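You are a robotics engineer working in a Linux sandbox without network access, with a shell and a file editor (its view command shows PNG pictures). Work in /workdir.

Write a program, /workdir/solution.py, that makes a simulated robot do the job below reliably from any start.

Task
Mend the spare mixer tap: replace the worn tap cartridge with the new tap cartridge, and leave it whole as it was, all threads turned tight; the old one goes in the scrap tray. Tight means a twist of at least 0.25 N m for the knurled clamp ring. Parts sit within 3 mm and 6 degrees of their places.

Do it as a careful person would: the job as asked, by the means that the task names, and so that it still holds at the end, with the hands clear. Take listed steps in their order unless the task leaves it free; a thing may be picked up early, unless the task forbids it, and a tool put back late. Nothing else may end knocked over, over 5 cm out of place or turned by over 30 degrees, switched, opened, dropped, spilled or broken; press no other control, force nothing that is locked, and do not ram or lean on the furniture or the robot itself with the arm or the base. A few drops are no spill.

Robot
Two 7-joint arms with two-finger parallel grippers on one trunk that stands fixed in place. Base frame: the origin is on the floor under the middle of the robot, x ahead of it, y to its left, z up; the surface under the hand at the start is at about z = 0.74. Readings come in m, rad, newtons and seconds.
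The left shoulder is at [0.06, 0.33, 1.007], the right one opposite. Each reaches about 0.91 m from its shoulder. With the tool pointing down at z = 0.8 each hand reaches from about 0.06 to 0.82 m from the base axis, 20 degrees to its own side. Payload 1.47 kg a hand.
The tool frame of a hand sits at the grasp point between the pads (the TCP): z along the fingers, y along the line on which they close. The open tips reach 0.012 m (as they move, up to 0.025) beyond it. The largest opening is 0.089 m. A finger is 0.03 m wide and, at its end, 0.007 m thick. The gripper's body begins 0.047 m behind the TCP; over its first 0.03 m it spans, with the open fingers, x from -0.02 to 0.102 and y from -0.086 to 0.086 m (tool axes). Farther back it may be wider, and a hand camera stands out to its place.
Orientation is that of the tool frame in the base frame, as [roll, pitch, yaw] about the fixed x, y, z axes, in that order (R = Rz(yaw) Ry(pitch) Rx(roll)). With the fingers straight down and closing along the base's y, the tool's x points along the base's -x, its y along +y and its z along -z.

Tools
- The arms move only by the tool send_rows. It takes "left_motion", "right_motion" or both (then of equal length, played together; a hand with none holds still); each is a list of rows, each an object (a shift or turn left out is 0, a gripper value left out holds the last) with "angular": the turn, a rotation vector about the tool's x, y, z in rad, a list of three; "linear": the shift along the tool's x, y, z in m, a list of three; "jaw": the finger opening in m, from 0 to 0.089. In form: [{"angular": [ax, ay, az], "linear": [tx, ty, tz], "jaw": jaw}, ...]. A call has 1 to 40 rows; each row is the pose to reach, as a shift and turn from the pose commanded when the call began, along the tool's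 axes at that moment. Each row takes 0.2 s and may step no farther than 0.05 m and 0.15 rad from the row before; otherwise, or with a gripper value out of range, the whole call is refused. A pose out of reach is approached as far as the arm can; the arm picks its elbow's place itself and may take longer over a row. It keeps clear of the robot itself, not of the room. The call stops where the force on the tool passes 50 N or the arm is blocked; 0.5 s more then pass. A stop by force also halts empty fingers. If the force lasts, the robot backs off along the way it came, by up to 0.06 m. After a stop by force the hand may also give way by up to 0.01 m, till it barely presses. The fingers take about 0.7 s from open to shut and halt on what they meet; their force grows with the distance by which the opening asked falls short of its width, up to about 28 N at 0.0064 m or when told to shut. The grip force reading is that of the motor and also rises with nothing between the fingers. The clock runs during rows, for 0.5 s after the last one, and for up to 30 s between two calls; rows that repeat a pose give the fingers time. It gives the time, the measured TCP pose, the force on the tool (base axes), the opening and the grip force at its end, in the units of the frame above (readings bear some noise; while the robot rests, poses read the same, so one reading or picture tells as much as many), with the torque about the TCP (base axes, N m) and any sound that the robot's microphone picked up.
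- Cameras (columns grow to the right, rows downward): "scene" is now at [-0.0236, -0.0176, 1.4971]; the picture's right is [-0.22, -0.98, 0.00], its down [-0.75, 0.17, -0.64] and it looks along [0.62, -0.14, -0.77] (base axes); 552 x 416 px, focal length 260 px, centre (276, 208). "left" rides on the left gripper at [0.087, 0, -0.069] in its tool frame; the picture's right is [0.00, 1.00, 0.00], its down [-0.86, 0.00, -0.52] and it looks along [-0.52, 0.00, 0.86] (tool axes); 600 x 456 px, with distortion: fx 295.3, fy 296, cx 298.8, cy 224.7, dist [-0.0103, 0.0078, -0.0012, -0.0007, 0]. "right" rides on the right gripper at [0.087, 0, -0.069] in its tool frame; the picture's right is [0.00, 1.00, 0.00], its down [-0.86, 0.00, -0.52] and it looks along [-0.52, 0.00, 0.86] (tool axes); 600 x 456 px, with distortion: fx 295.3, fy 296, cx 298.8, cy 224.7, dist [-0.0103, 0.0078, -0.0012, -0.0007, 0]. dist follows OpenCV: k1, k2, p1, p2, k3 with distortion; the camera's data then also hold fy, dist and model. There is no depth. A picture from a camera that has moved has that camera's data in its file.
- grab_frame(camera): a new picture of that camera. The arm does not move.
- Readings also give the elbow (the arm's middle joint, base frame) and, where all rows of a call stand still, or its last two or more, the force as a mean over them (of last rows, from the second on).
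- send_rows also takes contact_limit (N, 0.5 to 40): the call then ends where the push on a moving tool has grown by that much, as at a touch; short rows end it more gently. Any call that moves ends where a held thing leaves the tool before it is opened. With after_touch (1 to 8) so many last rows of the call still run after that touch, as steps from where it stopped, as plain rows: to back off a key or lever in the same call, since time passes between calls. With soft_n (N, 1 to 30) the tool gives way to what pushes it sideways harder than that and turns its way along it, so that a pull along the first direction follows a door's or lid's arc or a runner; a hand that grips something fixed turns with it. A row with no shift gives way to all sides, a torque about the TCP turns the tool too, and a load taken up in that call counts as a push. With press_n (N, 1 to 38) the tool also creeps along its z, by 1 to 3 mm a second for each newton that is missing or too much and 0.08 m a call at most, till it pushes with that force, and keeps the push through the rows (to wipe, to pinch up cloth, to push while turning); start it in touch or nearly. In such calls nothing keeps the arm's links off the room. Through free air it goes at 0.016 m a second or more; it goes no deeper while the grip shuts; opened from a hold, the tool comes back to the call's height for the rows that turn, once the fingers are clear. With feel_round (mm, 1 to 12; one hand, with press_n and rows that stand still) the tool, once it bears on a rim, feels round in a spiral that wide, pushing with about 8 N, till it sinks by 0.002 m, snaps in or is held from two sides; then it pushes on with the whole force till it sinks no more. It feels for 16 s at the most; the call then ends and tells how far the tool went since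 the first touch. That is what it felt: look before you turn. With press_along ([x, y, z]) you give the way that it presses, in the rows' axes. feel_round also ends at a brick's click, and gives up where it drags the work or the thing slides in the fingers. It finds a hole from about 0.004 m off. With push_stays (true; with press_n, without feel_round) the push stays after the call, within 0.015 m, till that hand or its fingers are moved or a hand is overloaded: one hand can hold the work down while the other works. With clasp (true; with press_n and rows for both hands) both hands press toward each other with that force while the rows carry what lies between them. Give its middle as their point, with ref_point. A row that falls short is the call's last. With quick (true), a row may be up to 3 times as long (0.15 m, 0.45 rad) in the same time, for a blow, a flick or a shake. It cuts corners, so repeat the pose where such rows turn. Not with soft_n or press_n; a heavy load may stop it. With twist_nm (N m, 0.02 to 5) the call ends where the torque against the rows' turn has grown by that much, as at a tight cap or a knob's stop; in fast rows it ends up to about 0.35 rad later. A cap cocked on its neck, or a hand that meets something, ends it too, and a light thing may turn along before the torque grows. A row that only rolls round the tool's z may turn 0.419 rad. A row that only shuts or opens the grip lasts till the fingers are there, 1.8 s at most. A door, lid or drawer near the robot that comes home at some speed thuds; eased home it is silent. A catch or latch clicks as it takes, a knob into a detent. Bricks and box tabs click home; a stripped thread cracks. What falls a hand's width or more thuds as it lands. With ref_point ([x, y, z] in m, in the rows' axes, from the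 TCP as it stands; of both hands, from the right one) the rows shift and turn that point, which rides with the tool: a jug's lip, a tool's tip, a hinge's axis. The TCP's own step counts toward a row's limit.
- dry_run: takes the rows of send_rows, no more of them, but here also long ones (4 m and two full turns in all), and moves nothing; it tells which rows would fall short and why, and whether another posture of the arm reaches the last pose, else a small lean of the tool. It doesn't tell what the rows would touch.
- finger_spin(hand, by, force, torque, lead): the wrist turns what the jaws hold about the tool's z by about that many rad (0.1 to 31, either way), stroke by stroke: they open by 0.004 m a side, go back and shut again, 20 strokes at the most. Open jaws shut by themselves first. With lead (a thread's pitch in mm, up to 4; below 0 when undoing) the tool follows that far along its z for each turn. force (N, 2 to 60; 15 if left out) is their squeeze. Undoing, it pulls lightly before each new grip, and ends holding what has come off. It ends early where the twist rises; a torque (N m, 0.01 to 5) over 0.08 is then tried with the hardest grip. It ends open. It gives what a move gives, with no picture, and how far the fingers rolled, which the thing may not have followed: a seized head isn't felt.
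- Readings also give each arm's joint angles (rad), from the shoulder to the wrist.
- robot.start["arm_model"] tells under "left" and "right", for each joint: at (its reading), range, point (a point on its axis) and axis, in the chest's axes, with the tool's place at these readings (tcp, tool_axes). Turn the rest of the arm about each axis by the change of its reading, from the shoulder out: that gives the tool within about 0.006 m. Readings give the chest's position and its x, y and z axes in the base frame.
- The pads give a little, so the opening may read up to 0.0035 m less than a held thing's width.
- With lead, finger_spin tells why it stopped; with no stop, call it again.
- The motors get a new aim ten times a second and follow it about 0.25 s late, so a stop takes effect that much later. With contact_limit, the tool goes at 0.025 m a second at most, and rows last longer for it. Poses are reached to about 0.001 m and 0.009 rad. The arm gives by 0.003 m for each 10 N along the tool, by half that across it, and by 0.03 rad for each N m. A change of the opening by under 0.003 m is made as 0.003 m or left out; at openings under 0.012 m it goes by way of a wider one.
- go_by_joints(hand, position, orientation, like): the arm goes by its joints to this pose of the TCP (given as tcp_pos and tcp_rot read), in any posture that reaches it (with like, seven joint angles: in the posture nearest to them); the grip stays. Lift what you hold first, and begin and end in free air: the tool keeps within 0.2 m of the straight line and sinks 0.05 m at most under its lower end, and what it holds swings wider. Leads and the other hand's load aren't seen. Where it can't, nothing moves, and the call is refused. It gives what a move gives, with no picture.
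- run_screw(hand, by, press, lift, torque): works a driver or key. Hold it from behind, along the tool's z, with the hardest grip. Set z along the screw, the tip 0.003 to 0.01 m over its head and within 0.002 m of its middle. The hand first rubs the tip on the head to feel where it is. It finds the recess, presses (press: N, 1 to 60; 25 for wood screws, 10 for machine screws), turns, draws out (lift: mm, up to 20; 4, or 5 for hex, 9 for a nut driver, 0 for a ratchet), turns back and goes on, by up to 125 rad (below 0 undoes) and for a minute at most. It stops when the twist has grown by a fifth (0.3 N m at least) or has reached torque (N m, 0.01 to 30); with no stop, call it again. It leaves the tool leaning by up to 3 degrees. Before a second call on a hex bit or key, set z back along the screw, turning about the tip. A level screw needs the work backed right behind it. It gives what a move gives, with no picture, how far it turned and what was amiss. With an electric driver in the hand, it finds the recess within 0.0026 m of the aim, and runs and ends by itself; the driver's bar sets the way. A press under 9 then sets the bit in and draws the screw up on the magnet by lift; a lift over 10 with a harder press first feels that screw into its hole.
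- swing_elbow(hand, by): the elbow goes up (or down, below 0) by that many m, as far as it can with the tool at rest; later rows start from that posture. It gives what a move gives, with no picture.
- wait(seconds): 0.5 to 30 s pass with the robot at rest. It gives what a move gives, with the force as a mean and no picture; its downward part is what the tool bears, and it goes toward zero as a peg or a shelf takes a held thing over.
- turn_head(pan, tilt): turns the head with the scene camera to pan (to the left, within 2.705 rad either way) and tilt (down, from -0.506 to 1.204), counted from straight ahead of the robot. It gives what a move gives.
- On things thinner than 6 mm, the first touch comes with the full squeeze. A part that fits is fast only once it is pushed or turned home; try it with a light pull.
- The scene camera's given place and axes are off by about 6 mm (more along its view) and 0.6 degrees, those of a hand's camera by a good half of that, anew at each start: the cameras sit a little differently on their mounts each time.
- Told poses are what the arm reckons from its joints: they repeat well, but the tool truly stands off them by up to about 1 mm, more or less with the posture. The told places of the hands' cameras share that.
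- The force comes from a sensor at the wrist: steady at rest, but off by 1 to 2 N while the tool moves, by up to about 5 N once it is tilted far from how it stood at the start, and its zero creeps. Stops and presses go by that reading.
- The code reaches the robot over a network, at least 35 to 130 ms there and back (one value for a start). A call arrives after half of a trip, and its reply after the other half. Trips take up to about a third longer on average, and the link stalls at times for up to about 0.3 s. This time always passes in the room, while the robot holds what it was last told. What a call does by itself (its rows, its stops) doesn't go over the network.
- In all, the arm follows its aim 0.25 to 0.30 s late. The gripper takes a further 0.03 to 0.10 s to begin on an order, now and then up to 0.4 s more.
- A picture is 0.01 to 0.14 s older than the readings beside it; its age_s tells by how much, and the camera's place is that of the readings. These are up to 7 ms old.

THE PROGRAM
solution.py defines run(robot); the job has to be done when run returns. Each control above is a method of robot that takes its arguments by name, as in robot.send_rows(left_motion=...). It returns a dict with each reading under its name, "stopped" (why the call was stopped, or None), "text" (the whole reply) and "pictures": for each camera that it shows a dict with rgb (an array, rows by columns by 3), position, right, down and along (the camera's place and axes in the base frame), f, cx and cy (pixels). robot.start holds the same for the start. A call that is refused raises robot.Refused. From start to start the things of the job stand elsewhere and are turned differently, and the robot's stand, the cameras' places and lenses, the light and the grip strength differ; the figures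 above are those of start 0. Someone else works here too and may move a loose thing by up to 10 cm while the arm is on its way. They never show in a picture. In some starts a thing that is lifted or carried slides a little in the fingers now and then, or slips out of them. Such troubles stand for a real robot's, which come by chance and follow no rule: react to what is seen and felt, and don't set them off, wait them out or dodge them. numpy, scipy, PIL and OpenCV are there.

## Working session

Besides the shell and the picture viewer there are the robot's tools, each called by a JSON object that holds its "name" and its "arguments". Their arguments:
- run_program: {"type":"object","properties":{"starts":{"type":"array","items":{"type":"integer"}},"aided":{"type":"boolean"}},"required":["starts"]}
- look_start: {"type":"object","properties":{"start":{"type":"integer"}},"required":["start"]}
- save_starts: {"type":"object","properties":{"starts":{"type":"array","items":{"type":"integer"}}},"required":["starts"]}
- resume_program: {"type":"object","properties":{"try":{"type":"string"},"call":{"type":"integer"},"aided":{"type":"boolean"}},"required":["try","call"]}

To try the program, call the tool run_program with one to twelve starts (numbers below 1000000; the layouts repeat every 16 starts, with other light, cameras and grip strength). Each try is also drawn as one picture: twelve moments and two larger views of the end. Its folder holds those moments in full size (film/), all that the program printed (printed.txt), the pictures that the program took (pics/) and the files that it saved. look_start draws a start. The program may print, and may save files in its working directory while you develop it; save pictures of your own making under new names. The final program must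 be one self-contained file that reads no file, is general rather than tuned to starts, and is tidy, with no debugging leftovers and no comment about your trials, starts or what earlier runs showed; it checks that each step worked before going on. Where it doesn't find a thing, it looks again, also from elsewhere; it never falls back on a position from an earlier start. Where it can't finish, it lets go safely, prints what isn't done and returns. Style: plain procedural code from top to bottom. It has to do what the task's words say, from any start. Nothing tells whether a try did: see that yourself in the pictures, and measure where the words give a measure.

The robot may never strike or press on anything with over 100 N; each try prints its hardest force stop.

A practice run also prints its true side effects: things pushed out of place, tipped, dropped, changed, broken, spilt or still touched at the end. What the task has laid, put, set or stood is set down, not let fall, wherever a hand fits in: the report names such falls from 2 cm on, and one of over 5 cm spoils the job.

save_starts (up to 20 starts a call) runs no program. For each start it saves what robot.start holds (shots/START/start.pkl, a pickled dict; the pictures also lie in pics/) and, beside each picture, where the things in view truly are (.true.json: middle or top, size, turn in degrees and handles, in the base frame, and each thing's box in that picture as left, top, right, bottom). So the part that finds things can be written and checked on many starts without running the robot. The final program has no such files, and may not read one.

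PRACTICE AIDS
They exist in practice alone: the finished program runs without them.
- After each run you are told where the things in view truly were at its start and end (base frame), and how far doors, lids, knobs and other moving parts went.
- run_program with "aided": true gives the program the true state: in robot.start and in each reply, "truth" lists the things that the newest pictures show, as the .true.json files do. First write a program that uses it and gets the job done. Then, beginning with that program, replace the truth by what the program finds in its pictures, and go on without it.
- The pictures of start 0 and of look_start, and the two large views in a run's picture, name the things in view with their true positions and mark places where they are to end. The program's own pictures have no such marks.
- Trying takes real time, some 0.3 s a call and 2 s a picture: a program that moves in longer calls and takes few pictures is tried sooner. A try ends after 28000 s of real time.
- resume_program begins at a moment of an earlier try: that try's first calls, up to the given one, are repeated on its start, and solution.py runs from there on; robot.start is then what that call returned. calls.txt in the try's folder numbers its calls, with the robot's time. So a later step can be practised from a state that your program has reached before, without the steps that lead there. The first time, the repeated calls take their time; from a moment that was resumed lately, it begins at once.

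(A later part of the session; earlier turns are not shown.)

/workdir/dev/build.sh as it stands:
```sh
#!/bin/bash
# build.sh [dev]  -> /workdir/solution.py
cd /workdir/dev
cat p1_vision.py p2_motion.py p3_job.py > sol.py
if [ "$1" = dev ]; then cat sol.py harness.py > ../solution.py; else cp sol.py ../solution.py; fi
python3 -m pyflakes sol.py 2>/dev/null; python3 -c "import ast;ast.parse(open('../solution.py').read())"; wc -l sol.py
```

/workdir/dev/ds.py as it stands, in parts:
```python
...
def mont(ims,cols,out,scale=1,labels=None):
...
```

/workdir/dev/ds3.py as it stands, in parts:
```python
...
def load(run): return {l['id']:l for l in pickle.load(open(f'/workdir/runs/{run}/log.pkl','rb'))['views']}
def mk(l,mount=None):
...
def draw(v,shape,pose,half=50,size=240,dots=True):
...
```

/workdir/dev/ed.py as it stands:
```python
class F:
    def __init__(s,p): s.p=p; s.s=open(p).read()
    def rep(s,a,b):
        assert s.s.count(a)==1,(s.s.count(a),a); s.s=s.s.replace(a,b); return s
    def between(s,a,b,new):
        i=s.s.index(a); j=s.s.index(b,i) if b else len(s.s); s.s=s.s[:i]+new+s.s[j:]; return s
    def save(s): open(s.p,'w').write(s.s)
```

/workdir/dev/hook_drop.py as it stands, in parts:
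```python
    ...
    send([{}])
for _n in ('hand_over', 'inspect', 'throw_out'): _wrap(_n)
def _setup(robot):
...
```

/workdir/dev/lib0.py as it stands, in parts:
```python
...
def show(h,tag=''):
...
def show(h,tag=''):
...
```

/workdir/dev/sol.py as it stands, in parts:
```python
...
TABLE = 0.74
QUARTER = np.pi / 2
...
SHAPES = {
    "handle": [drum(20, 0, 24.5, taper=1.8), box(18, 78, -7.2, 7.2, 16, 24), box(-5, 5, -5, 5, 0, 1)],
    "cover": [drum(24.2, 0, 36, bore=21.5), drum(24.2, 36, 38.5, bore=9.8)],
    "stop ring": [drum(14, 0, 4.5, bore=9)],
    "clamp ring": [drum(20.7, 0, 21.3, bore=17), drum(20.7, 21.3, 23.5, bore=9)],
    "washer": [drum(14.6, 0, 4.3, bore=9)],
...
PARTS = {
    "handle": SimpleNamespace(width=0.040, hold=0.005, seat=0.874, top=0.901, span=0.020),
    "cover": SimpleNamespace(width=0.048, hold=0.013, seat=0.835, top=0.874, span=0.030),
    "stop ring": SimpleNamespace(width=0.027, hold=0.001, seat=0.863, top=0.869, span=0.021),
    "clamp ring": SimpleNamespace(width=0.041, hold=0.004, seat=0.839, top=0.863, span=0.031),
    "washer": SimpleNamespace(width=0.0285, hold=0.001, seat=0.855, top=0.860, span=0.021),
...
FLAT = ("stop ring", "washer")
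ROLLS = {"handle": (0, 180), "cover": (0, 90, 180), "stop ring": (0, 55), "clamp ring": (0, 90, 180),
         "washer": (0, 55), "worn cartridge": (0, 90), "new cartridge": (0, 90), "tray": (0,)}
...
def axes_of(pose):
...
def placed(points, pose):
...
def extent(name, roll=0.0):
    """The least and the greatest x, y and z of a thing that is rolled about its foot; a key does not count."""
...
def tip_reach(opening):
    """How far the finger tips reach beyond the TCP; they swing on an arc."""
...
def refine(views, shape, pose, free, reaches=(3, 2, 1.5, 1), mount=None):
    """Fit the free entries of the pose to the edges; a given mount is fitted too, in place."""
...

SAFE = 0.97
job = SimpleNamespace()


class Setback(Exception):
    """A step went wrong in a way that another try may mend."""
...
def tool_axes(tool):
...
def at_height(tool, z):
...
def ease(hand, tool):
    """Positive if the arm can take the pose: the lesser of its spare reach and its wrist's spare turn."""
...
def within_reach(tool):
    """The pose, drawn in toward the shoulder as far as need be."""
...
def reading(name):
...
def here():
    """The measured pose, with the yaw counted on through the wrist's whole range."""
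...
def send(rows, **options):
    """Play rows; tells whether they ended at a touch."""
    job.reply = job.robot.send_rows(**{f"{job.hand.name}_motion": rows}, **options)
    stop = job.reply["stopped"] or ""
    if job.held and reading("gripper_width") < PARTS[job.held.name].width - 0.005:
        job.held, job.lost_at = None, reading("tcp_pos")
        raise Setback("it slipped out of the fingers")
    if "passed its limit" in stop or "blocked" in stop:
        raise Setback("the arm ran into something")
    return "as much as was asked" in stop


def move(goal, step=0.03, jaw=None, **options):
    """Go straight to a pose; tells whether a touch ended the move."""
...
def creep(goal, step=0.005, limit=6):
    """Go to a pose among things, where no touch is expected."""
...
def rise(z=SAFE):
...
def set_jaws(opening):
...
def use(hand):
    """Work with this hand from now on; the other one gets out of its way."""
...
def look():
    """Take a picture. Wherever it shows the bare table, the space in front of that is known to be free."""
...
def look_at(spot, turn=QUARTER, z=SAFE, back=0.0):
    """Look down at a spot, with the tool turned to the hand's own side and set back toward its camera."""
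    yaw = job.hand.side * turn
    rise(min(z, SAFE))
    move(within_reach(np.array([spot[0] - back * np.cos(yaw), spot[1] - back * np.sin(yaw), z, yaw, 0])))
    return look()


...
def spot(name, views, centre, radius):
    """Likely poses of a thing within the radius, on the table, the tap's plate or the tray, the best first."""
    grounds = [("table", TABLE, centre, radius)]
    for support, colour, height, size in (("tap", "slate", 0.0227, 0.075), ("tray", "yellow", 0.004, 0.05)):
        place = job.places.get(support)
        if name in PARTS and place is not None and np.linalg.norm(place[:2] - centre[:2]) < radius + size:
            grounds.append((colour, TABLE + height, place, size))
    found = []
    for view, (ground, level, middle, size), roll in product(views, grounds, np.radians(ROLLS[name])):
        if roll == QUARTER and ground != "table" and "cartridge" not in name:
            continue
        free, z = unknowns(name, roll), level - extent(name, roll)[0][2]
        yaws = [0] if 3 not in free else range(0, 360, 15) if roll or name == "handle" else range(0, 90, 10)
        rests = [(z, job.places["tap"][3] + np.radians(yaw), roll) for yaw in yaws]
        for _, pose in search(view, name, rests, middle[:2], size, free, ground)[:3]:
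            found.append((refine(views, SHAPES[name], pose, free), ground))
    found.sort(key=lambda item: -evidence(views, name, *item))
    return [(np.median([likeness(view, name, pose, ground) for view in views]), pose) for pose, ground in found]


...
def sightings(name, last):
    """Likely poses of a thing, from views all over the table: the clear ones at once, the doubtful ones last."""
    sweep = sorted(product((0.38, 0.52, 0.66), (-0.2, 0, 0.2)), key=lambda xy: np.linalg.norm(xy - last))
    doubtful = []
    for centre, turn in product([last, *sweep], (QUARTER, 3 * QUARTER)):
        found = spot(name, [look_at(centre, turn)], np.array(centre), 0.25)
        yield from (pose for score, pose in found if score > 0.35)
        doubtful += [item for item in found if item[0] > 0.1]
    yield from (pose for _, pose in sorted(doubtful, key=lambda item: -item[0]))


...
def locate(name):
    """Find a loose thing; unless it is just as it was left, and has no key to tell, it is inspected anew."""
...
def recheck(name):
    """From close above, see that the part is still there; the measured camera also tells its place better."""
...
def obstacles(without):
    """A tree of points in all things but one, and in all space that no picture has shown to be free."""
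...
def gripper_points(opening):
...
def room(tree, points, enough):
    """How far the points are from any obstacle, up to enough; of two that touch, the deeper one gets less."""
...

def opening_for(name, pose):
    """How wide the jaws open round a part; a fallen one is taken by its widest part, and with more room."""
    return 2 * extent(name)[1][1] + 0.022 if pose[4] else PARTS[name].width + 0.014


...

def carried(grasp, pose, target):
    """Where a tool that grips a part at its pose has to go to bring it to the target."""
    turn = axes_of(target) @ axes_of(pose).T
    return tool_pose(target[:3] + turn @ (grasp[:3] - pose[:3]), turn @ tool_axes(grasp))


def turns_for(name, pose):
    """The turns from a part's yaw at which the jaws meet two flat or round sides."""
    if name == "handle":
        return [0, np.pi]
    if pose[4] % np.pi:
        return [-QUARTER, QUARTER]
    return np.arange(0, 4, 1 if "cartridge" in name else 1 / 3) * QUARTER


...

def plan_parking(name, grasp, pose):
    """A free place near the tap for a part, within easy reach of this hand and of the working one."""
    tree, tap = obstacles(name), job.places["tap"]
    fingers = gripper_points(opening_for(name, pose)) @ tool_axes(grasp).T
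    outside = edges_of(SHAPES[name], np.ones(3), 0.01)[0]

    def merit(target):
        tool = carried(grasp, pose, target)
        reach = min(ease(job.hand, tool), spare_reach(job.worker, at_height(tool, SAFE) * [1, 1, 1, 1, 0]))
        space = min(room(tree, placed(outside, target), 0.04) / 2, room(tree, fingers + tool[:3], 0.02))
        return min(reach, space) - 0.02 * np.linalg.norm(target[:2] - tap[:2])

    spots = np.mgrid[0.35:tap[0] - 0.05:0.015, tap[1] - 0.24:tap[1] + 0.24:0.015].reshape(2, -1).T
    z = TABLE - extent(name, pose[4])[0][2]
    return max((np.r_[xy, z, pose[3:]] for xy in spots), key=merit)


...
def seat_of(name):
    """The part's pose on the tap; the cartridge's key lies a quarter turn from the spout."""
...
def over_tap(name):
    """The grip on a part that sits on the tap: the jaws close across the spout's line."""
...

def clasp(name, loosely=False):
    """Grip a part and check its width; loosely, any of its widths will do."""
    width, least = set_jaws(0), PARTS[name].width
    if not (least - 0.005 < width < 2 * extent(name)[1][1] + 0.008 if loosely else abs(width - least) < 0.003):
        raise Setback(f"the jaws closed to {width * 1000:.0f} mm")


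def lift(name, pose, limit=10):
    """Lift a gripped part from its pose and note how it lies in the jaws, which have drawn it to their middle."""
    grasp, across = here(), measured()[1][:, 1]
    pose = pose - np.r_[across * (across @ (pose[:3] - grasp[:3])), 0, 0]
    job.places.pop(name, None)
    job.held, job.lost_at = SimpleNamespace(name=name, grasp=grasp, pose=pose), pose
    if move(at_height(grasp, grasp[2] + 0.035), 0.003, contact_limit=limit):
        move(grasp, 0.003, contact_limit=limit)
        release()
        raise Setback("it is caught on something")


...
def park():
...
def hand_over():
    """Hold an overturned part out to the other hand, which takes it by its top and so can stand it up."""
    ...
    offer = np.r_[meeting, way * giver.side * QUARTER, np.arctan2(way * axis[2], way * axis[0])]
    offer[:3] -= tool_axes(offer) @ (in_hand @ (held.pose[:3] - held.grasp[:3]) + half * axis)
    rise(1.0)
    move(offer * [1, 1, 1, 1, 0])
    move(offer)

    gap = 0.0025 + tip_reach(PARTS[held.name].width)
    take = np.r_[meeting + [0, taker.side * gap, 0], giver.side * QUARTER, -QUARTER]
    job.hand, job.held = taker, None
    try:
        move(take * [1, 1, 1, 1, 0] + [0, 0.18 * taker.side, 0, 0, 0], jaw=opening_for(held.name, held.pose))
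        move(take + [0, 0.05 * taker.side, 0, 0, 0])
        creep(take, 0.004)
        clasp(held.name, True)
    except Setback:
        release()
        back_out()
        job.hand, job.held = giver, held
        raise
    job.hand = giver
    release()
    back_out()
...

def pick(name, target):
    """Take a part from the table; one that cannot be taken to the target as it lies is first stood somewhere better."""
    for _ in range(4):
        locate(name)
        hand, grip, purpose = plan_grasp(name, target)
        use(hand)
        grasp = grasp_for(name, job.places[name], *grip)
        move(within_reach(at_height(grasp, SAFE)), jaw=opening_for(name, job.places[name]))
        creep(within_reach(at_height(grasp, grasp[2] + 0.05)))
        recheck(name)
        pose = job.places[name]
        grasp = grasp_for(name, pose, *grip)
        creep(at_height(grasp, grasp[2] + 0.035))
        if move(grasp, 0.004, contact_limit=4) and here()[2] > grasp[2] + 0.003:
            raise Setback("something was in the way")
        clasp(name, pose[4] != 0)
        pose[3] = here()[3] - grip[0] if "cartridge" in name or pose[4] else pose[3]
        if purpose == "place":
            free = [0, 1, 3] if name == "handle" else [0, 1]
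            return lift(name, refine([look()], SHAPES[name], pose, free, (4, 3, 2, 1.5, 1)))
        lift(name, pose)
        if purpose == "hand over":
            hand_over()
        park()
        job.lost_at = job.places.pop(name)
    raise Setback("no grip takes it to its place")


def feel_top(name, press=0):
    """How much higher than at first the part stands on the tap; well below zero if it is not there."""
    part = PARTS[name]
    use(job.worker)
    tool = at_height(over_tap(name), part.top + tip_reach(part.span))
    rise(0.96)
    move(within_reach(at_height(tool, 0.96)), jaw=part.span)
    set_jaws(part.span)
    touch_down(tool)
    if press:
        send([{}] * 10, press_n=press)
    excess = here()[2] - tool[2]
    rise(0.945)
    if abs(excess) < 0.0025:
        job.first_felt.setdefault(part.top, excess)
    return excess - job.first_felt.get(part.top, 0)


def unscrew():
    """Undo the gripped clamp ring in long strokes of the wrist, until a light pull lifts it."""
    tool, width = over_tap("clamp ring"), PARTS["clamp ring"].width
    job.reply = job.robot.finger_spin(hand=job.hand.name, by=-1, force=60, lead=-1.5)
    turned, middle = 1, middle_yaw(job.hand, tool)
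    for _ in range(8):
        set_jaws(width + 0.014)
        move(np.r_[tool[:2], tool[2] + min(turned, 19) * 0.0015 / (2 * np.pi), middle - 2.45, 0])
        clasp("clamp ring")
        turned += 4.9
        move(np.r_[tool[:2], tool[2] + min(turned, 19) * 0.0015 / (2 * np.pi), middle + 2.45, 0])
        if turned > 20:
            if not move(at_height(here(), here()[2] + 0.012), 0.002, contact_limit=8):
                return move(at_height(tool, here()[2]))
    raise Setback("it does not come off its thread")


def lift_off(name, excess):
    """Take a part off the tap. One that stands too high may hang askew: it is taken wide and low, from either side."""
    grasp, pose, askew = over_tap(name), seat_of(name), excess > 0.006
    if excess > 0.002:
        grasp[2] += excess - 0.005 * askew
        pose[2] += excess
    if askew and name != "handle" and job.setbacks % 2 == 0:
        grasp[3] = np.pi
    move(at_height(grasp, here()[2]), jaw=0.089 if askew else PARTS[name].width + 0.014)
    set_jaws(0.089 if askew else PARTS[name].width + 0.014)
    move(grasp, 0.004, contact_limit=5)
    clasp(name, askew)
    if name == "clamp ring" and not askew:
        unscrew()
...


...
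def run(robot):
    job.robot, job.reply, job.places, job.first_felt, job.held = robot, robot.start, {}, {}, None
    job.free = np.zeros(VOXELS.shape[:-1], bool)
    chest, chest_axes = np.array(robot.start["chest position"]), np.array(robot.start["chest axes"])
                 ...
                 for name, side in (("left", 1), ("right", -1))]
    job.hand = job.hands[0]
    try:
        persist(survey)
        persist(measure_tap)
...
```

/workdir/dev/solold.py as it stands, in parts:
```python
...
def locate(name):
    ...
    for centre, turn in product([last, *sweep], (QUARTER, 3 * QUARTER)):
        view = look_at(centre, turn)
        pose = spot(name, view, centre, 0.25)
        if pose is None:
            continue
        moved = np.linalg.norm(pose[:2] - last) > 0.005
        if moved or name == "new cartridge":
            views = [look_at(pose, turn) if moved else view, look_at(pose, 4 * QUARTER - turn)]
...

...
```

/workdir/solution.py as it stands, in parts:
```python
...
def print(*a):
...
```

{"name": "run_program", "arguments": {"starts": [0,1,6], "aided": true}}

```text
start 0: the program ran to its end; ended at 534 s after 228 calls; force stops 0; side effects: none; picture: runs/018_start0/film.png
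truly, at the start (base frame, m): new tap cartridge middle [0.48, 0.002, 0.777], turned 27.0 degrees; tap handle middle [0.65, -0.06, 0.887], turned -90.0 degrees; tap cover middle [0.65, -0.03, 0.854], turned -90.0 degrees; tap scrap top [0.545, -0.205, 0.744], turned -90.0 degrees; scrap tray middle [0.545, -0.205, 0.751], turned -90.0 degrees; valve knob middle [0.53, 0.215, 0.751], turned -90.0 degrees; swivel spout middle [0.522, 0.36, 0.815], turned -90.0 degrees
truly, at the end (base frame, m): new tap cartridge middle [0.48, 0.002, 0.777], turned 27.0 degrees; heat stop ring middle [0.65, -0.03, 0.866], turned -90.0 degrees; tap handle middle [0.587, -0.006, 0.752], turned -55.0 degrees; knurled clamp ring middle [0.65, -0.03, 0.851], turned -90.0 degrees; tap cover middle [0.5, -0.075, 0.759], turned 18.0 degrees; worn tap cartridge middle [0.648, -0.03, 0.856], turned -90.0 degrees; tap scrap top [0.545, -0.205, 0.744], turned -90.0 degrees; scrap tray middle [0.545, -0.205, 0.751], turned -90.0 degrees; valve knob middle [0.53, 0.215, 0.751], turned -90.0 degrees; sediment cartridge middle [0.615, 0.215, 0.78], turned -90.0 degrees; swivel spout middle [0.522, 0.36, 0.815], turned -90.0 degrees; tap leaflet middle [0.871, -0.017, 0.873], turned -77.0 degrees; carbon cartridge middle [0.57, 0.285, 0.78], turned -90.0 degrees; mineral cartridge middle [0.66, 0.285, 0.78], turned -90.0 degrees; housing seal middle [0.545, 0.425, 0.758], turned -90.0 degrees
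93 take off handle: it slipped out of the fingers
162 fetch handle: something was in the way
185 fetch handle: something was in the way
208 fetch handle: something was in the way
230 fetch handle: something was in the way
253 fetch handle: something was in the way
276 fetch handle: something was in the way
324 take off cover: it slipped out of the fingers

start 1: the program ran to its end; ended at 322 s after 148 calls; force stops 0; side effects: none; picture: runs/018_start1/film.png
truly, at the start (base frame, m): new tap cartridge middle [0.582, 0.121, 0.777], turned -150.0 degrees; tap handle middle [0.7, 0.09, 0.887], turned -90.0 degrees; tap cover middle [0.7, 0.12, 0.854], turned -90.0 degrees; tap scrap top [0.574, 0.224, 0.744], turned 78.0 degrees
truly, at the end (base frame, m): new tap cartridge middle [0.575, 0.13, 0.777], turned -165.0 degrees; tap handle middle [0.57, 0.031, 0.753], turned 33.0 degrees; knurled clamp ring middle [0.7, 0.12, 0.851], turned -90.0 degrees; tap cover middle [0.591, -0.061, 0.759], turned -90.0 degrees; worn tap cartridge middle [0.698, 0.12, 0.856], turned -90.0 degrees; tap scrap top [0.574, 0.224, 0.744], turned 78.0 degrees; long post middle [0.735, -0.328, 0.801], turned -90.0 degrees; scrap tray middle [0.574, 0.224, 0.751], turned 78.0 degrees; long post middle [0.735, -0.386, 0.801], turned -90.0 degrees; plate tier middle [0.59, -0.408, 0.761], turned -90.0 degrees; tap leaflet middle [0.92, 0.182, 0.873], turned -83.0 degrees; long post middle [0.735, -0.444, 0.801], turned -90.0 degrees; post stand middle [0.735, -0.415, 0.749], turned -90.0 degrees
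95 take off handle: it slipped out of the fingers
239 take off cover: it slipped out of the fingers

start 6: the program ran to its end; ended at 3268 s after 982 calls; force stops 0; side effects: none; picture: runs/018_start6/film.png
truly, at the start (base frame, m): new tap cartridge middle [0.415, -0.058, 0.777], turned 104.0 degrees; tap handle middle [0.6, 0.04, 0.887], turned -90.0 degrees; tap cover middle [0.6, 0.07, 0.854], turned -90.0 degrees; tap scrap top [0.495, -0.105, 0.744], turned -90.0 degrees; sediment cartridge middle [0.565, 0.315, 0.78], turned -90.0 degrees; valve knob middle [0.48, 0.315, 0.751], turned -90.0 degrees; carbon cartridge middle [0.52, 0.385, 0.78], turned -90.0 degrees; scrap tray middle [0.495, -0.105, 0.751], turned -90.0 degrees; swivel spout middle [0.472, 0.46, 0.815], turned -90.0 degrees; mineral cartridge middle [0.61, 0.385, 0.78], turned -90.0 degrees
truly, at the end (base frame, m): new tap cartridge middle [0.415, -0.058, 0.777], turned 104.0 degrees; heat stop ring middle [0.6, 0.07, 0.866], turned -90.0 degrees; tap handle middle [0.209, 0.122, 0.753], turned -179.0 degrees; knurled clamp ring middle [0.6, 0.07, 0.851], turned -90.0 degrees; tap cover middle [0.485, 0.069, 0.759], turned -93.0 degrees; worn tap cartridge middle [0.598, 0.07, 0.856], turned -90.0 degrees; tap scrap top [0.495, -0.105, 0.744], turned -90.0 degrees; scrap tray middle [0.495, -0.105, 0.751], turned -90.0 degrees; sediment cartridge middle [0.565, 0.315, 0.78], turned -90.0 degrees; valve knob middle [0.48, 0.315, 0.751], turned -90.0 degrees; tap leaflet middle [0.818, 0.149, 0.873], turned -95.0 degrees; carbon cartridge middle [0.52, 0.385, 0.78], turned -90.0 degrees; mineral cartridge middle [0.61, 0.385, 0.78], turned -90.0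 degrees; plate tier middle [0.49, -0.458, 0.761], turned -90.0 degrees; swivel spout middle [0.472, 0.46, 0.815], turned -90.0 degrees
102 take off handle: it slipped out of the fingers
495 take off handle: the handle is nowhere to be seen
905 take off handle: the arm cannot get there
1542 fetch handle: the jaws closed to 26 mm
1891 fetch handle: the handle is nowhere to be seen
2178 fetch handle: it is no longer where it was
2500 fetch handle: it is no longer where it was
2767 fetch handle: it is no longer where it was
3130 fetch handle: it is no longer where it was
3181 take off cover: it slipped out of the fingers
```

```bash
cd /workdir; cat > dev/show.sh <<'E'
#!/bin/bash
# show.sh run_start  [from-pattern]
grep -v "  move \|search \|touch_down\|plan_parking\|calibrate" /workdir/runs/$1/log.txt | cut -c1-${2:-170}
E
chmod +x dev/show.sh; dev/show.sh 018_start0 | sed -n '6,22p;50,100p'; dev/show.sh 018_start1 | sed -n '6,60p'
```

```text
79 #38  feel_top handle -> 0.0000  
88 #43  lift handle [650.5 -29.0 874.0 270 0] 15 -> None offset [ 0.5  0.2 29.4] 
88 #44    >> heard: thud
92 #45 DROP handle
93 #46 PRINT take off handle: it slipped out of the fingers
103 #53  feel_top handle -> -0.0110  
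120 #62   inspect handle [578.3 24.1 740.0 270 0] -> [579.3 23.3 740.0 273 0]  (16.7s)
120 #62  locate handle -> None [579.3 23.3 740.0 273 0]ERR [1.3 1.3 0.0 1 0] (23.2s)
120 #62 take_off handle -> None  (23.2s)
142 #65 locate handle -> None [578.2 24.3 740.0 271 0]ERR [0.3 2.3 0.0 -1 0] (7.2s)
142 #65 plan_grasp handle [650.5 -29.0 874.0 270 0] -> (right, (0, 0, 0), place)  
158 #69 recheck handle -> None v19 [579.2 25.9 740.0 272 0]ERR [1.2 3.9 0.0 -0 0] 
162 #71 PRINT fetch handle: something was in the way
166 #74 locate handle -> None [578.3 24.2 740.0 271 0]ERR [0.4 2.2 0.0 -1 0] (7.1s)
166 #74 plan_grasp handle [650.5 -29.0 874.0 270 0] -> (right, (0, 0, 0), place)  
182 #78 recheck handle -> None v21 [579.4 26.0 740.0 272 0]ERR [1.4 4.0 0.0 -0 0] 
185 #80 PRINT fetch handle: something was in the way
375 #168 locate cover -> None [415.5 -79.2 764.2 498 90]ERR [-11.5 -14.2 30.2 -0 90] (8.8s)
375 #168 plan_grasp cover [650.3 -28.8 835.0 270 0] -> (left, (-1.5708, 0, 0), hand over)  
400 #174 recheck cover -> None v42 [415.5 -79.2 764.2 498 90]ERR [-11.5 -14.2 30.2 -0 90] 
408 #178 lift cover [415.5 -79.2 764.2 138 90] -> None offset [ 2.4  0.4 12.7] 
450 #192 hand_over -> None  
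485 #208  inspect cover [530.5 -86.2 740.0 270 0] -> [530.9 -86.5 740.0 270 0]  (6.7s)
485 #208 locate cover -> None [530.9 -86.5 740.0 270 0]ERR [0.9 1.5 0.0 -107 0] (11.1s)
485 #208 plan_grasp cover [650.3 -28.8 835.0 270 0] -> (right, (0.0000, 0, 0), place)  
505 #213 recheck cover -> None v47 [530.4 -86.6 740.0 270 0]ERR [0.4 1.4 0.0 -107 0] 
514 #218 lift cover [531.5 -87.5 740.0 270 0] -> None offset [-0.6  1.  35.8] 
534 #228 locate cover -> None [500.5 -73.2 740.0 270 0]ERR [0.5 1.8 0.0 -108 0] (4.1s)
534 #228 RESULT cover ok [500.0 -75.0 740.0 18 0]
80 #38  feel_top handle -> 0.0000  
89 #43  lift handle [700.3 119.8 874.0 270 0] 15 -> None offset [ 0.4 -0.4 28.8] 
89 #44    >> heard: thud
94 #45 DROP handle
95 #46 PRINT take off handle: it slipped out of the fingers
106 #53  feel_top handle -> -0.0095  
124 #62   inspect handle [544.6 62.8 740.0 393 0] -> [544.4 64.1 740.0 392 0]  (6.1s)
124 #62  locate handle -> None [544.4 64.1 740.0 392 0]ERR [0.6 0.4 0.0 -1 0] (13.4s)
124 #62 take_off handle -> None  (13.4s)
137 #65 locate handle -> None [544.1 63.0 740.0 393 0]ERR [0.3 -0.7 0.0 -0 0] (6.0s)
137 #65 plan_grasp handle [700.3 119.8 874.0 270 0] -> (left, (0, 0, 0), place)  
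153 #69 recheck handle -> None v19 [543.5 63.7 740.0 392 0]ERR [-0.3 -0.0 0.0 -1 0] 
161 #74 lift handle [544.3 63.3 740.0 393 0] -> None offset [-0.3 -0.6 29.1] 
184 #84 locate handle -> None [545.8 13.7 740.0 393 0]ERR [1.0 -0.9 0.0 -0 0] (6.0s)
184 #84 RESULT handle ok [544.8 14.7 740.0 33 0]
219 #101  feel_top cover -> 0.0000  
228 #106    >> heard: pop
231 #106  lift cover [700.3 119.7 835.0 270 0] 35 -> None offset [-0.  -0.2 35.8] 
233 #108    >> heard: thud
238 #109 DROP cover
239 #110 PRINT take off cover: it slipped out of the fingers
252 #117  feel_top cover -> -0.0101  
266 #126   inspect cover [606.8 -36.6 740.0 270 0] -> [607.4 -35.9 740.0 270 0]  (6.7s)
266 #126  locate cover -> None [607.4 -35.9 740.0 270 0]ERR [0.4 0.1 0.0 -0 0] (10.2s)
266 #126 take_off cover -> None  (10.2s)
280 #129 locate cover -> None [607.4 -36.7 740.0 270 0]ERR [0.4 -0.7 0.0 -0 0] (3.6s)
280 #129 plan_grasp cover [700.3 119.7 835.0 270 0] -> (left, (3.1416, 0, 0), place)  
292 #133 recheck cover -> None v31 [606.9 -36.2 740.0 270 0]ERR [-0.1 -0.2 0.0 -0 0] 
301 #138 lift cover [606.4 -35.3 740.0 270 0] -> None offset [-0.9  0.1 35.6] 
322 #148 locate cover -> None [591.1 -62.0 740.0 270 0]ERR [0.1 -1.0 0.0 -0 0] (3.3s)
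322 #148 RESULT cover ok [591.0 -61.0 740.0 -90 0]
```

View /workdir/runs/018_start0/film.png

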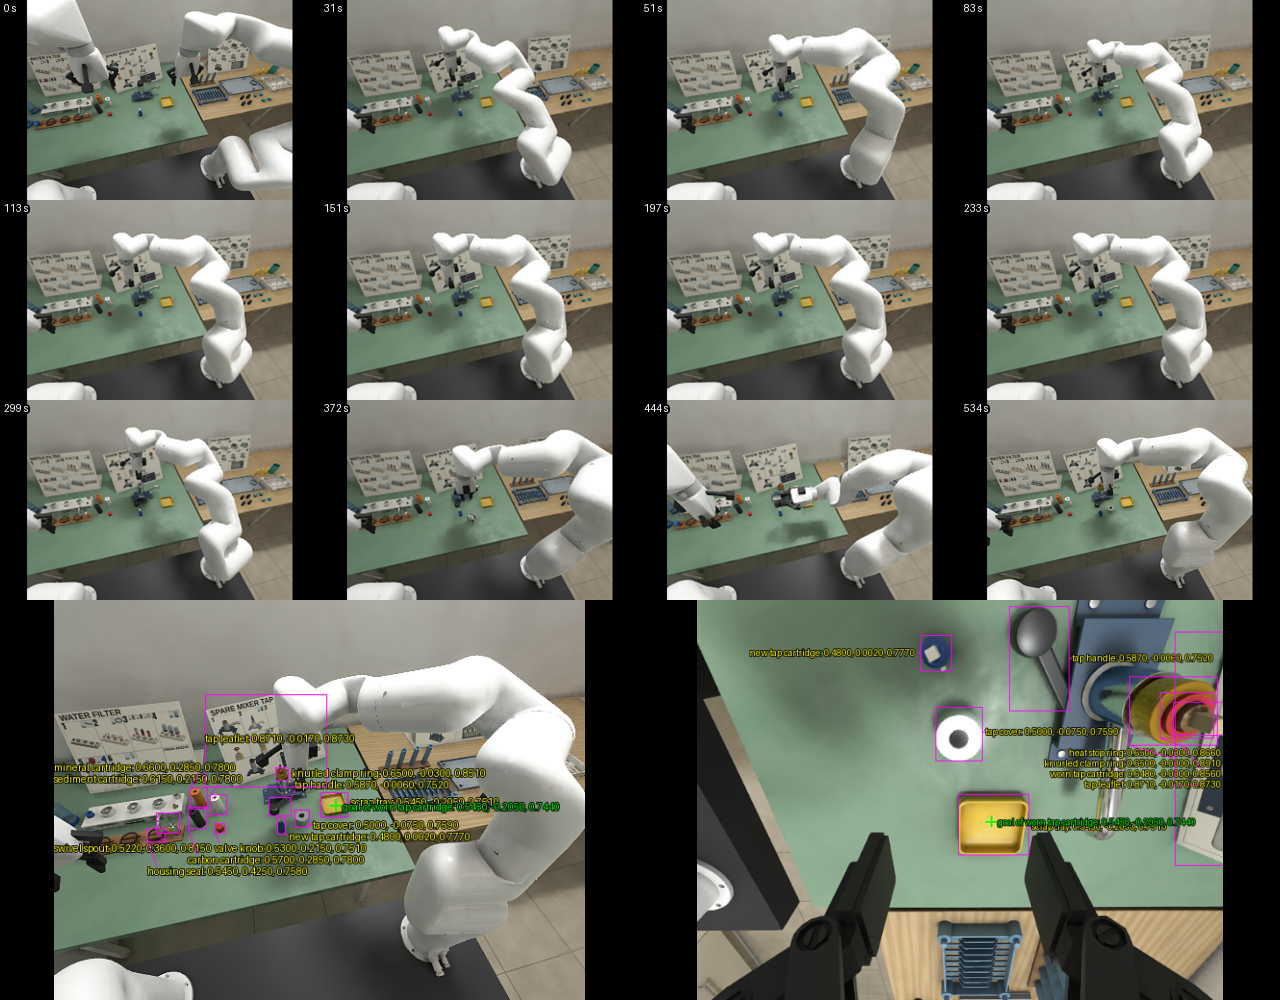

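```bash
cd /workdir; dev/show.sh 018_start6 150 | grep -v "plan_grasp\|feel_top" | sed -n '6,48p'; cd dev; python3 - <<'E'
from ds3 import *
L=load('018_start6'); txt=open('/workdir/runs/018_start6/log.txt').read()
calls={l['call']:k for k,l in L.items()}
ims=[]
for n,p in re.findall(r'#(\d+) +inspect handle \[.*?\] -> \[(.*?)\]',txt)[:4]:
    p=np.array(p.split(),float); p=np.r_[p[:3]/1000,np.radians(p[3:])]; k=calls[int(n)]
    ims+=[draw(mk(L[j]),SHAPES['handle'],p,70,200) for j in (k-2,k-1,k)]
mont(ims,6,'a.png')
E
```

```text
97 #47  lift handle [600.0 70.9 874.0 270 0] 15 -> None offset [ 0.2  0.1 29. ] 
97 #48    >> heard: thud
101 #49 DROP handle
102 #50 PRINT take off handle: it slipped out of the fingers
363 #123   inspect handle [522.4 388.5 740.0 440 0] -> None  (6.3s)
377 #129   inspect handle [520.1 451.1 764.5 276 180] -> None  (4.1s)
391 #135   inspect handle [211.4 139.1 740.0 450 0] -> None  (7.9s)
409 #141   inspect handle [573.1 38.1 787.2 461 180] -> None  (18.0s)
435 #147   inspect handle [631.1 51.6 787.2 284 180] -> None  (15.0s)
458 #153   inspect handle [643.3 203.5 740.0 600 0] -> None  
468 #159   inspect handle [599.8 93.7 762.7 614 0] -> None  (17.5s)
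495 #165   inspect handle [645.6 443.8 764.5 441 180] -> None  
495 #165 PRINT take off handle: the handle is nowhere to be seen
760 #237   inspect handle [521.3 388.5 740.0 440 0] -> None  (6.5s)
774 #243   inspect handle [519.9 449.7 764.5 276 180] -> None  (4.6s)
789 #249   inspect handle [216.1 131.7 740.0 263 0] -> None  (7.5s)
807 #255   inspect handle [630.4 51.2 787.2 284 180] -> None  (18.1s)
833 #261   inspect handle [572.9 38.2 787.2 460 180] -> None  (19.2s)
862 #267   inspect handle [646.5 440.2 740.0 440 0] -> None  
873 #273   inspect handle [600.0 93.5 762.7 615 0] -> None  (16.9s)
873 #274    >> left hand out of reach, approached as far as the arm can: row 16 (row 16: the arm would meet the other arm; short by 0.016 m and 0.0 ra
893 #276    >> left hand out of reach, approached as far as the arm can: row 1 (row 1: the arm would meet the other arm; short by 0.008 m and 0.122 ra
894 #278    >> left hand out of reach, approached as far as the arm can: row 1 (row 1: the arm would meet the other arm; short by 0.004 m and 0.122 ra
896 #279    >> left hand out of reach, approached as far as the arm can: row 1 (row 1: the arm would meet the other arm; short by 0.004 m and 0.122 ra
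896 #280    >> left hand out of reach, approached as far as the arm can: row 1 (row 1: the arm would meet the other arm; short by 0.004 m and 0.122 ra
897 #281    >> left hand out of reach, approached as far as the arm can: row 1 (row 1: the arm would meet the other arm; short by 0.004 m and 0.122 ra
898 #282    >> left hand out of reach, approached as far as the arm can: row 1 (row 1: the arm would meet the other arm; short by 0.004 m and 0.122 ra
899 #283    >> left hand out of reach, approached as far as the arm can: row 1 (row 1: the arm would meet the other arm; short by 0.004 m and 0.122 ra
900 #284    >> left hand out of reach, approached as far as the arm can: row 1 (row 1: the arm would meet the other arm; short by 0.004 m and 0.122 ra
900 #285    >> left hand out of reach, approached as far as the arm can: row 1 (row 1: the arm would meet the other arm; short by 0.004 m and 0.122 ra
901 #286    >> left hand out of reach, approached as far as the arm can: row 1 (row 1: the arm would meet the other arm; short by 0.004 m and 0.122 ra
902 #287    >> left hand out of reach, approached as far as the arm can: row 1 (row 1: the arm would meet the other arm; short by 0.004 m and 0.122 ra
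903 #288    >> left hand out of reach, approached as far as the arm can: row 1 (row 1: the arm would meet the other arm; short by 0.004 m and 0.122 ra
904 #289    >> left hand out of reach, approached as far as the arm can: row 1 (row 1: the arm would meet the other arm; short by 0.004 m and 0.122 ra
905 #289 PRINT take off handle: the arm cannot get there
1167 #360   inspect handle [519.9 448.9 764.5 449 180] -> None  (4.9s)
1180 #366   inspect handle [522.0 388.1 740.0 440 0] -> None  (7.3s)
1198 #372   inspect handle [219.4 131.5 740.0 620 0] -> [226.5 128.8 764.5 541 180]  (7.9s)
1198 #372  locate handle -> None [226.5 128.8 764.5 541 180]ERR [29.5 -0.2 36.5 6 90] (133.2s)
1198 #372 take_off handle -> None  (133.2s)
1328 #402    >> left hand out of reach, approached as far as the arm can: row 14 (row 14: joint 1 at its end (1 is at the shoulder); short by 0.008 m 
1339 #403    >> left hand out of reach, approached as far as the arm can: row 1 (row 1: joint 1 at its end (1 is at the shoulder); short by 0.009 m an
1340 #405    >> left hand out of reach, approached as far as the arm can: row 1 (row 1: joint 1 at its end (1 is at the shoulder); short by 0.009 m an
```

View /workdir/pics/a.png

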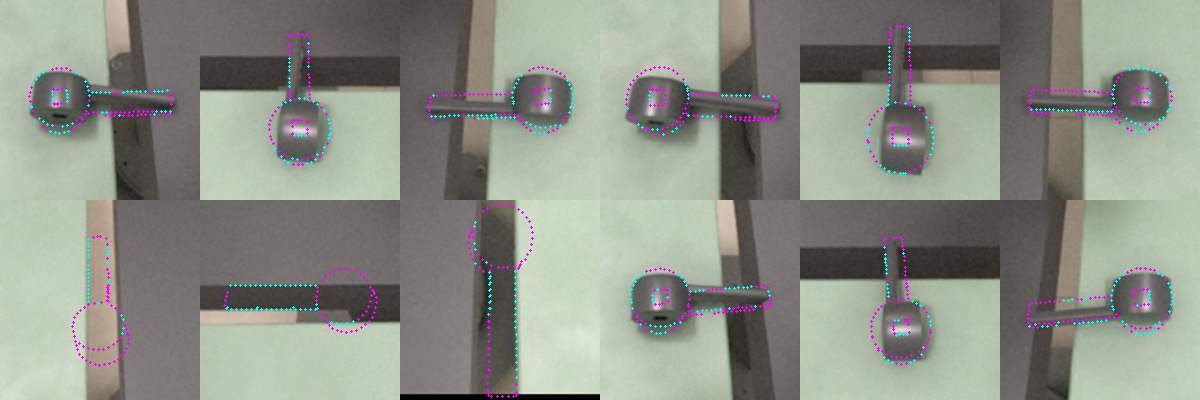

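```bash
cd /workdir/dev; cat > e5.py <<'E'
from ed import F
f=F('p1_vision.py')
f.rep('''ROLLS = {"handle": (0, 180), "cover"''','''ROLLS = {"handle": (0, 90, 180, 270), "cover"''').save()
f=F('p2_motion.py')
f.rep('''reading("gripper_width") < PARTS[job.held.name].width - 0.005:''','''reading("gripper_width") < job.hand.least - 0.002:''')
f.rep('''    yaw = job.hand.side * turn
    rise(min(z, SAFE))
    move(within_reach(np.array([spot[0] - back * np.cos(yaw), spot[1] - back * np.sin(yaw), z, yaw, 0])))
''','''    yaw, side = job.hand.side * turn, job.hand.side
    x = np.clip(spot[0], 0.32, job.places["tap"][0] + 0.06 if "tap" in job.places else 0.62)
    y = side * np.clip(side * spot[1], -0.2, 0.4)
    rise(min(z, SAFE))
    move(within_reach(np.array([x - back * np.cos(yaw), y - back * np.sin(yaw), z, yaw, 0])))
''')
f.rep('if roll == QUARTER and ground','if abs(np.sin(roll)) > 0.99 and ground')
f.rep('''        found = spot(name, [look_at(centre, turn)], np.array(centre), 0.25)
        yield from (pose for score, pose in found if score > 0.35)
        doubtful += [item for item in found if item[0] > 0.1]
''','''        view = look_at(centre, turn)
        for radius in (0.02, 0.25):
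            found = spot(name, [view], np.array(centre), radius)
            yield from (pose for score, pose in found if score > 0.35)
            doubtful += [item for item in found if item[0] > 0.1]
''')
f.between('def opening_for','def carried','''def widths_for(name, pose, by_lever=False):
    """The least and the greatest width that the jaws may meet on a part."""
    width = PARTS[name].width
    if by_lever:
        return 0.006, 0.016
    return (width - 0.005, 2 * extent(name)[1][1] + 0.008) if pose[4] else (width - 0.003, width + 0.003)


def grasp_for(name, pose, turn, tilt=0.0, shift=0.0, by_lever=False):
    """The tool's pose for gripping a part: turned from its yaw, tilted, and with the part off the pads' middle.

    Of a fallen part the fingers cover only the half at its foot, and leave the rest for the other hand.
    """
    part, lean = PARTS[name], np.sin(pose[4])
    tips = pose[:3] + [0, 0, part.hold]
    if pose[4] or by_lever:
        along = 0.02 if by_lever else extent(name)[1][2] / 2 - 0.0025 - 0.015 * abs(lean)
        tips = placed(np.array([0.05 * by_lever, -0.01 * lean, along]), pose) - [0, 0, 0.003 * by_lever]
        tips[2] = max(tips[2], pose[2] + extent(name, pose[4])[0][2] + 0.002)
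    tool = np.r_[tips[:2], tips[2] + 0.005 * abs(tilt), pose[3] + turn, tilt]
    tool[:3] -= tool_axes(tool) @ [shift - 0.028 * tilt, 0, tip_reach(0.014 if by_lever else part.width)]
    return tool


''')
f.between('def turns_for','def plan_parking','''def grips_for(name, pose):
    """The ways to grip a part, as (turn, tilt, shift, by_lever); the jaws always meet two flat or round sides."""
    turns = np.arange(0, 4, 1 if "cartridge" in name else 1 / 3) * QUARTER
    if name == "handle" or pose[4] % np.pi:
        turns = [0, np.pi] if name == "handle" else [-QUARTER, QUARTER]
    slants = [(0, 0), (-0.35, 0), (0.35, 0)] + [(0, -0.012), (0, 0.012)] * (not pose[4])
    levers = [False] if name != "handle" else [True] if abs(np.cos(pose[4])) < 0.7 else [False, True]
    return [(turn, *slant, by_lever) for turn, slant, by_lever in product(turns, slants, levers)]


def purpose_of(name, hand, grip, target):
    """What a grip is good for: to "place" the part at the target, to "hand over", to "tip over" or only to "park"."""
    pose, (_, tilt, _, by_lever) = job.places[name], grip
    upright = np.cos(pose[4])
    if name == "handle" and abs(upright) < 0.4:
        return "tip over"
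    if tilt or by_lever:
        return "park"
    if name not in FLAT and upright < (-0.98 if name == "handle" else 0.35):
        return "hand over"
    if hand is job.worker and not pose[4] and ease(hand, carried(grasp_for(name, pose, *grip), pose, target)) > 0.003:
        return "place"
    return "park"


def plan_grasp(name, target):
    """The hand and the grip with most room for a part, and that grip's purpose. Grips that failed come last."""
    pose, tree, options = job.places[name], obstacles(name), []
    for hand, grip in product(job.hands, grips_for(name, pose)):
        grasp, purpose = grasp_for(name, pose, *grip), purpose_of(name, hand, grip, target)
        points = gripper_points(widths_for(name, pose, grip[3])[1] + MARGIN) @ tool_axes(grasp).T + grasp[:3]
        merit = min(room(tree, points, 0.01), 2 * ease(hand, grasp))
        merit += 0.004 * (purpose != "park" and merit > 0.002) - 0.003 * abs(grip[1]) - 0.15 * abs(grip[2])
        merit -= 0.006 * sum(np.abs(grasp - failed)[[0, 1, 4]].max() < 0.005 and abs(np.sin(grasp[3] - failed[3])) < 0.2
                             for failed in job.failed_grasps)
        options.append((merit + 0.0005 * np.cos(grasp[3] - hand.side * QUARTER), hand, grip, purpose))
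    return max(options, key=lambda option: option[0])[1:]


''')
f.rep('gripper_points(opening_for(name, pose)) @','gripper_points(float(reading("gripper_width")) + 0.014) @')
f.rep('''SAFE = 0.97
''','''SAFE = 0.97
MARGIN = 0.011
''')
f.save()

f=F('p3_job.py')
f.between('def clasp','def lift(','''def clasp(least, most):
    """Shut the jaws on something whose width lies between the two."""
    width, job.hand.least = set_jaws(0), least
    if not least < width < most:
        raise Setback(f"the jaws closed to {width * 1000:.0f} mm")


''')
f.rep('''    job.hand, job.held = taker, None
''','''    widths = widths_for(held.name, held.pose)
    job.hand, job.held = taker, None
''').rep('jaw=opening_for(held.name, held.pose))','jaw=widths[1] + MARGIN)').rep('clasp(held.name, True)','clasp(*widths)')
f.between('def pick','def feel_top','''def tip_over(pose):
    """Push a handle that lies on its side over onto its foot."""
    top = np.r_[axes_of(pose)[:2, 2], 0, 0, 0]
    tool = np.r_[pose[:2], TABLE + 0.03 + tip_reach(0), here()[3], 0]
    move(at_height(tool + 0.047 * top, tool[2] + 0.04), jaw=0)
    set_jaws(0)
    creep(tool + 0.047 * top)
    move(tool - 0.005 * top, 0.004, contact_limit=8)


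def pick(name, target):
    """Take a part from the table; one that cannot be taken to the target as it lies is first stood somewhere better."""
    for _ in range(4):
        locate(name)
        hand, grip, purpose = plan_grasp(name, target)
        use(hand)
        grasp, widths = grasp_for(name, job.places[name], *grip), widths_for(name, job.places[name], grip[3])
        job.failed_grasps.append(grasp)
        move(within_reach(at_height(grasp, SAFE)), jaw=widths[1] + MARGIN)
        creep(within_reach(at_height(grasp, grasp[2] + 0.05)))
        recheck(name)
        pose = job.places[name]
        grasp = grasp_for(name, pose, *grip)
        creep(at_height(grasp, grasp[2] + 0.035))
        if move(grasp, 0.004, contact_limit=4) and here()[2] > grasp[2] + 0.003:
            raise Setback("something was in the way")
        clasp(*widths)
        job.failed_grasps.clear()
        if "cartridge" in name or pose[4] % np.pi:
            pose[3] = here()[3] - grip[0]
        if purpose == "place":
            free = [0, 1, 3] if name == "handle" else [0, 1]
            return lift(name, refine([look()], SHAPES[name], pose, free, (4, 3, 2, 1.5, 1)))
        lift(name, pose)
        if purpose == "hand over":
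            hand_over()
        park()
        job.lost_at = job.places.pop(name)
        if purpose == "tip over":
            tip_over(job.lost_at)
    raise Setback("no grip takes it to its place")


''')
f.rep('''    tool, width = over_tap("clamp ring"), PARTS["clamp ring"].width
''','''    tool, widths = over_tap("clamp ring"), widths_for("clamp ring", seat_of("clamp ring"))
''').rep('set_jaws(width + 0.014)','set_jaws(widths[1] + MARGIN)').rep('clasp("clamp ring")','clasp(*widths)')
f.rep('''    move(at_height(grasp, here()[2]), jaw=0.089 if askew else PARTS[name].width + 0.014)
    set_jaws(0.089 if askew else PARTS[name].width + 0.014)
''','''    least, most = (PARTS[name].width - 0.005, 0.078) if askew else widths_for(name, pose)
    if askew and name != "handle" and job.setbacks % 2 == 0:
        grasp[3] = np.pi
        move(at_height(grasp, here()[2]))
    set_jaws(most + MARGIN)
''').rep('''    if askew and name != "handle" and job.setbacks % 2 == 0:
        grasp[3] = np.pi
    least''','''    least''').rep('clasp(name, askew)','clasp(least, most)')
f.rep('''job.robot, job.reply, job.places, job.first_felt, job.held = robot, robot.start, {}, {}, None
''','''job.robot, job.reply, job.held = robot, robot.start, None
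    job.places, job.first_felt, job.failed_grasps = {}, {}, []
''')
f.save()
F('hook_drop.py').rep("    job.hand = job.hands[0]\n","    job.hand = job.hands[0]; job.failed_grasps = []\n").rep("'throw_out')","'throw_out', 'tip_over')").save()
E
python3 e5.py; ./build.sh dev; grep -n "0.078 + \|MARGIN" sol.py | head -20; python3 -c "print(0.078+0.011)"; cat hook_drop.py >> ../solution.py; echo "_DROPS=['handle','cover']" >> ../solution.py
```

```text
1131 sol.py
371:MARGIN = 0.011
760:        points = gripper_points(widths_for(name, pose, grip[3])[1] + MARGIN) @ tool_axes(grasp).T + grasp[:3]
877:        move(take * [1, 1, 1, 1, 0] + [0, 0.18 * taker.side, 0, 0, 0], jaw=widths[1] + MARGIN)
912:        move(within_reach(at_height(grasp, SAFE)), jaw=widths[1] + MARGIN)
961:        set_jaws(widths[1] + MARGIN)
982:    set_jaws(most + MARGIN)
0.089
```

```bash
cd /workdir/dev; ./build.sh dev; cat hook_drop.py >> ../solution.py; echo "_DROPS=['handle','cover','clamp ring','washer','worn cartridge','new cartridge']" >> ../solution.py
```

```text
1131 sol.py
```

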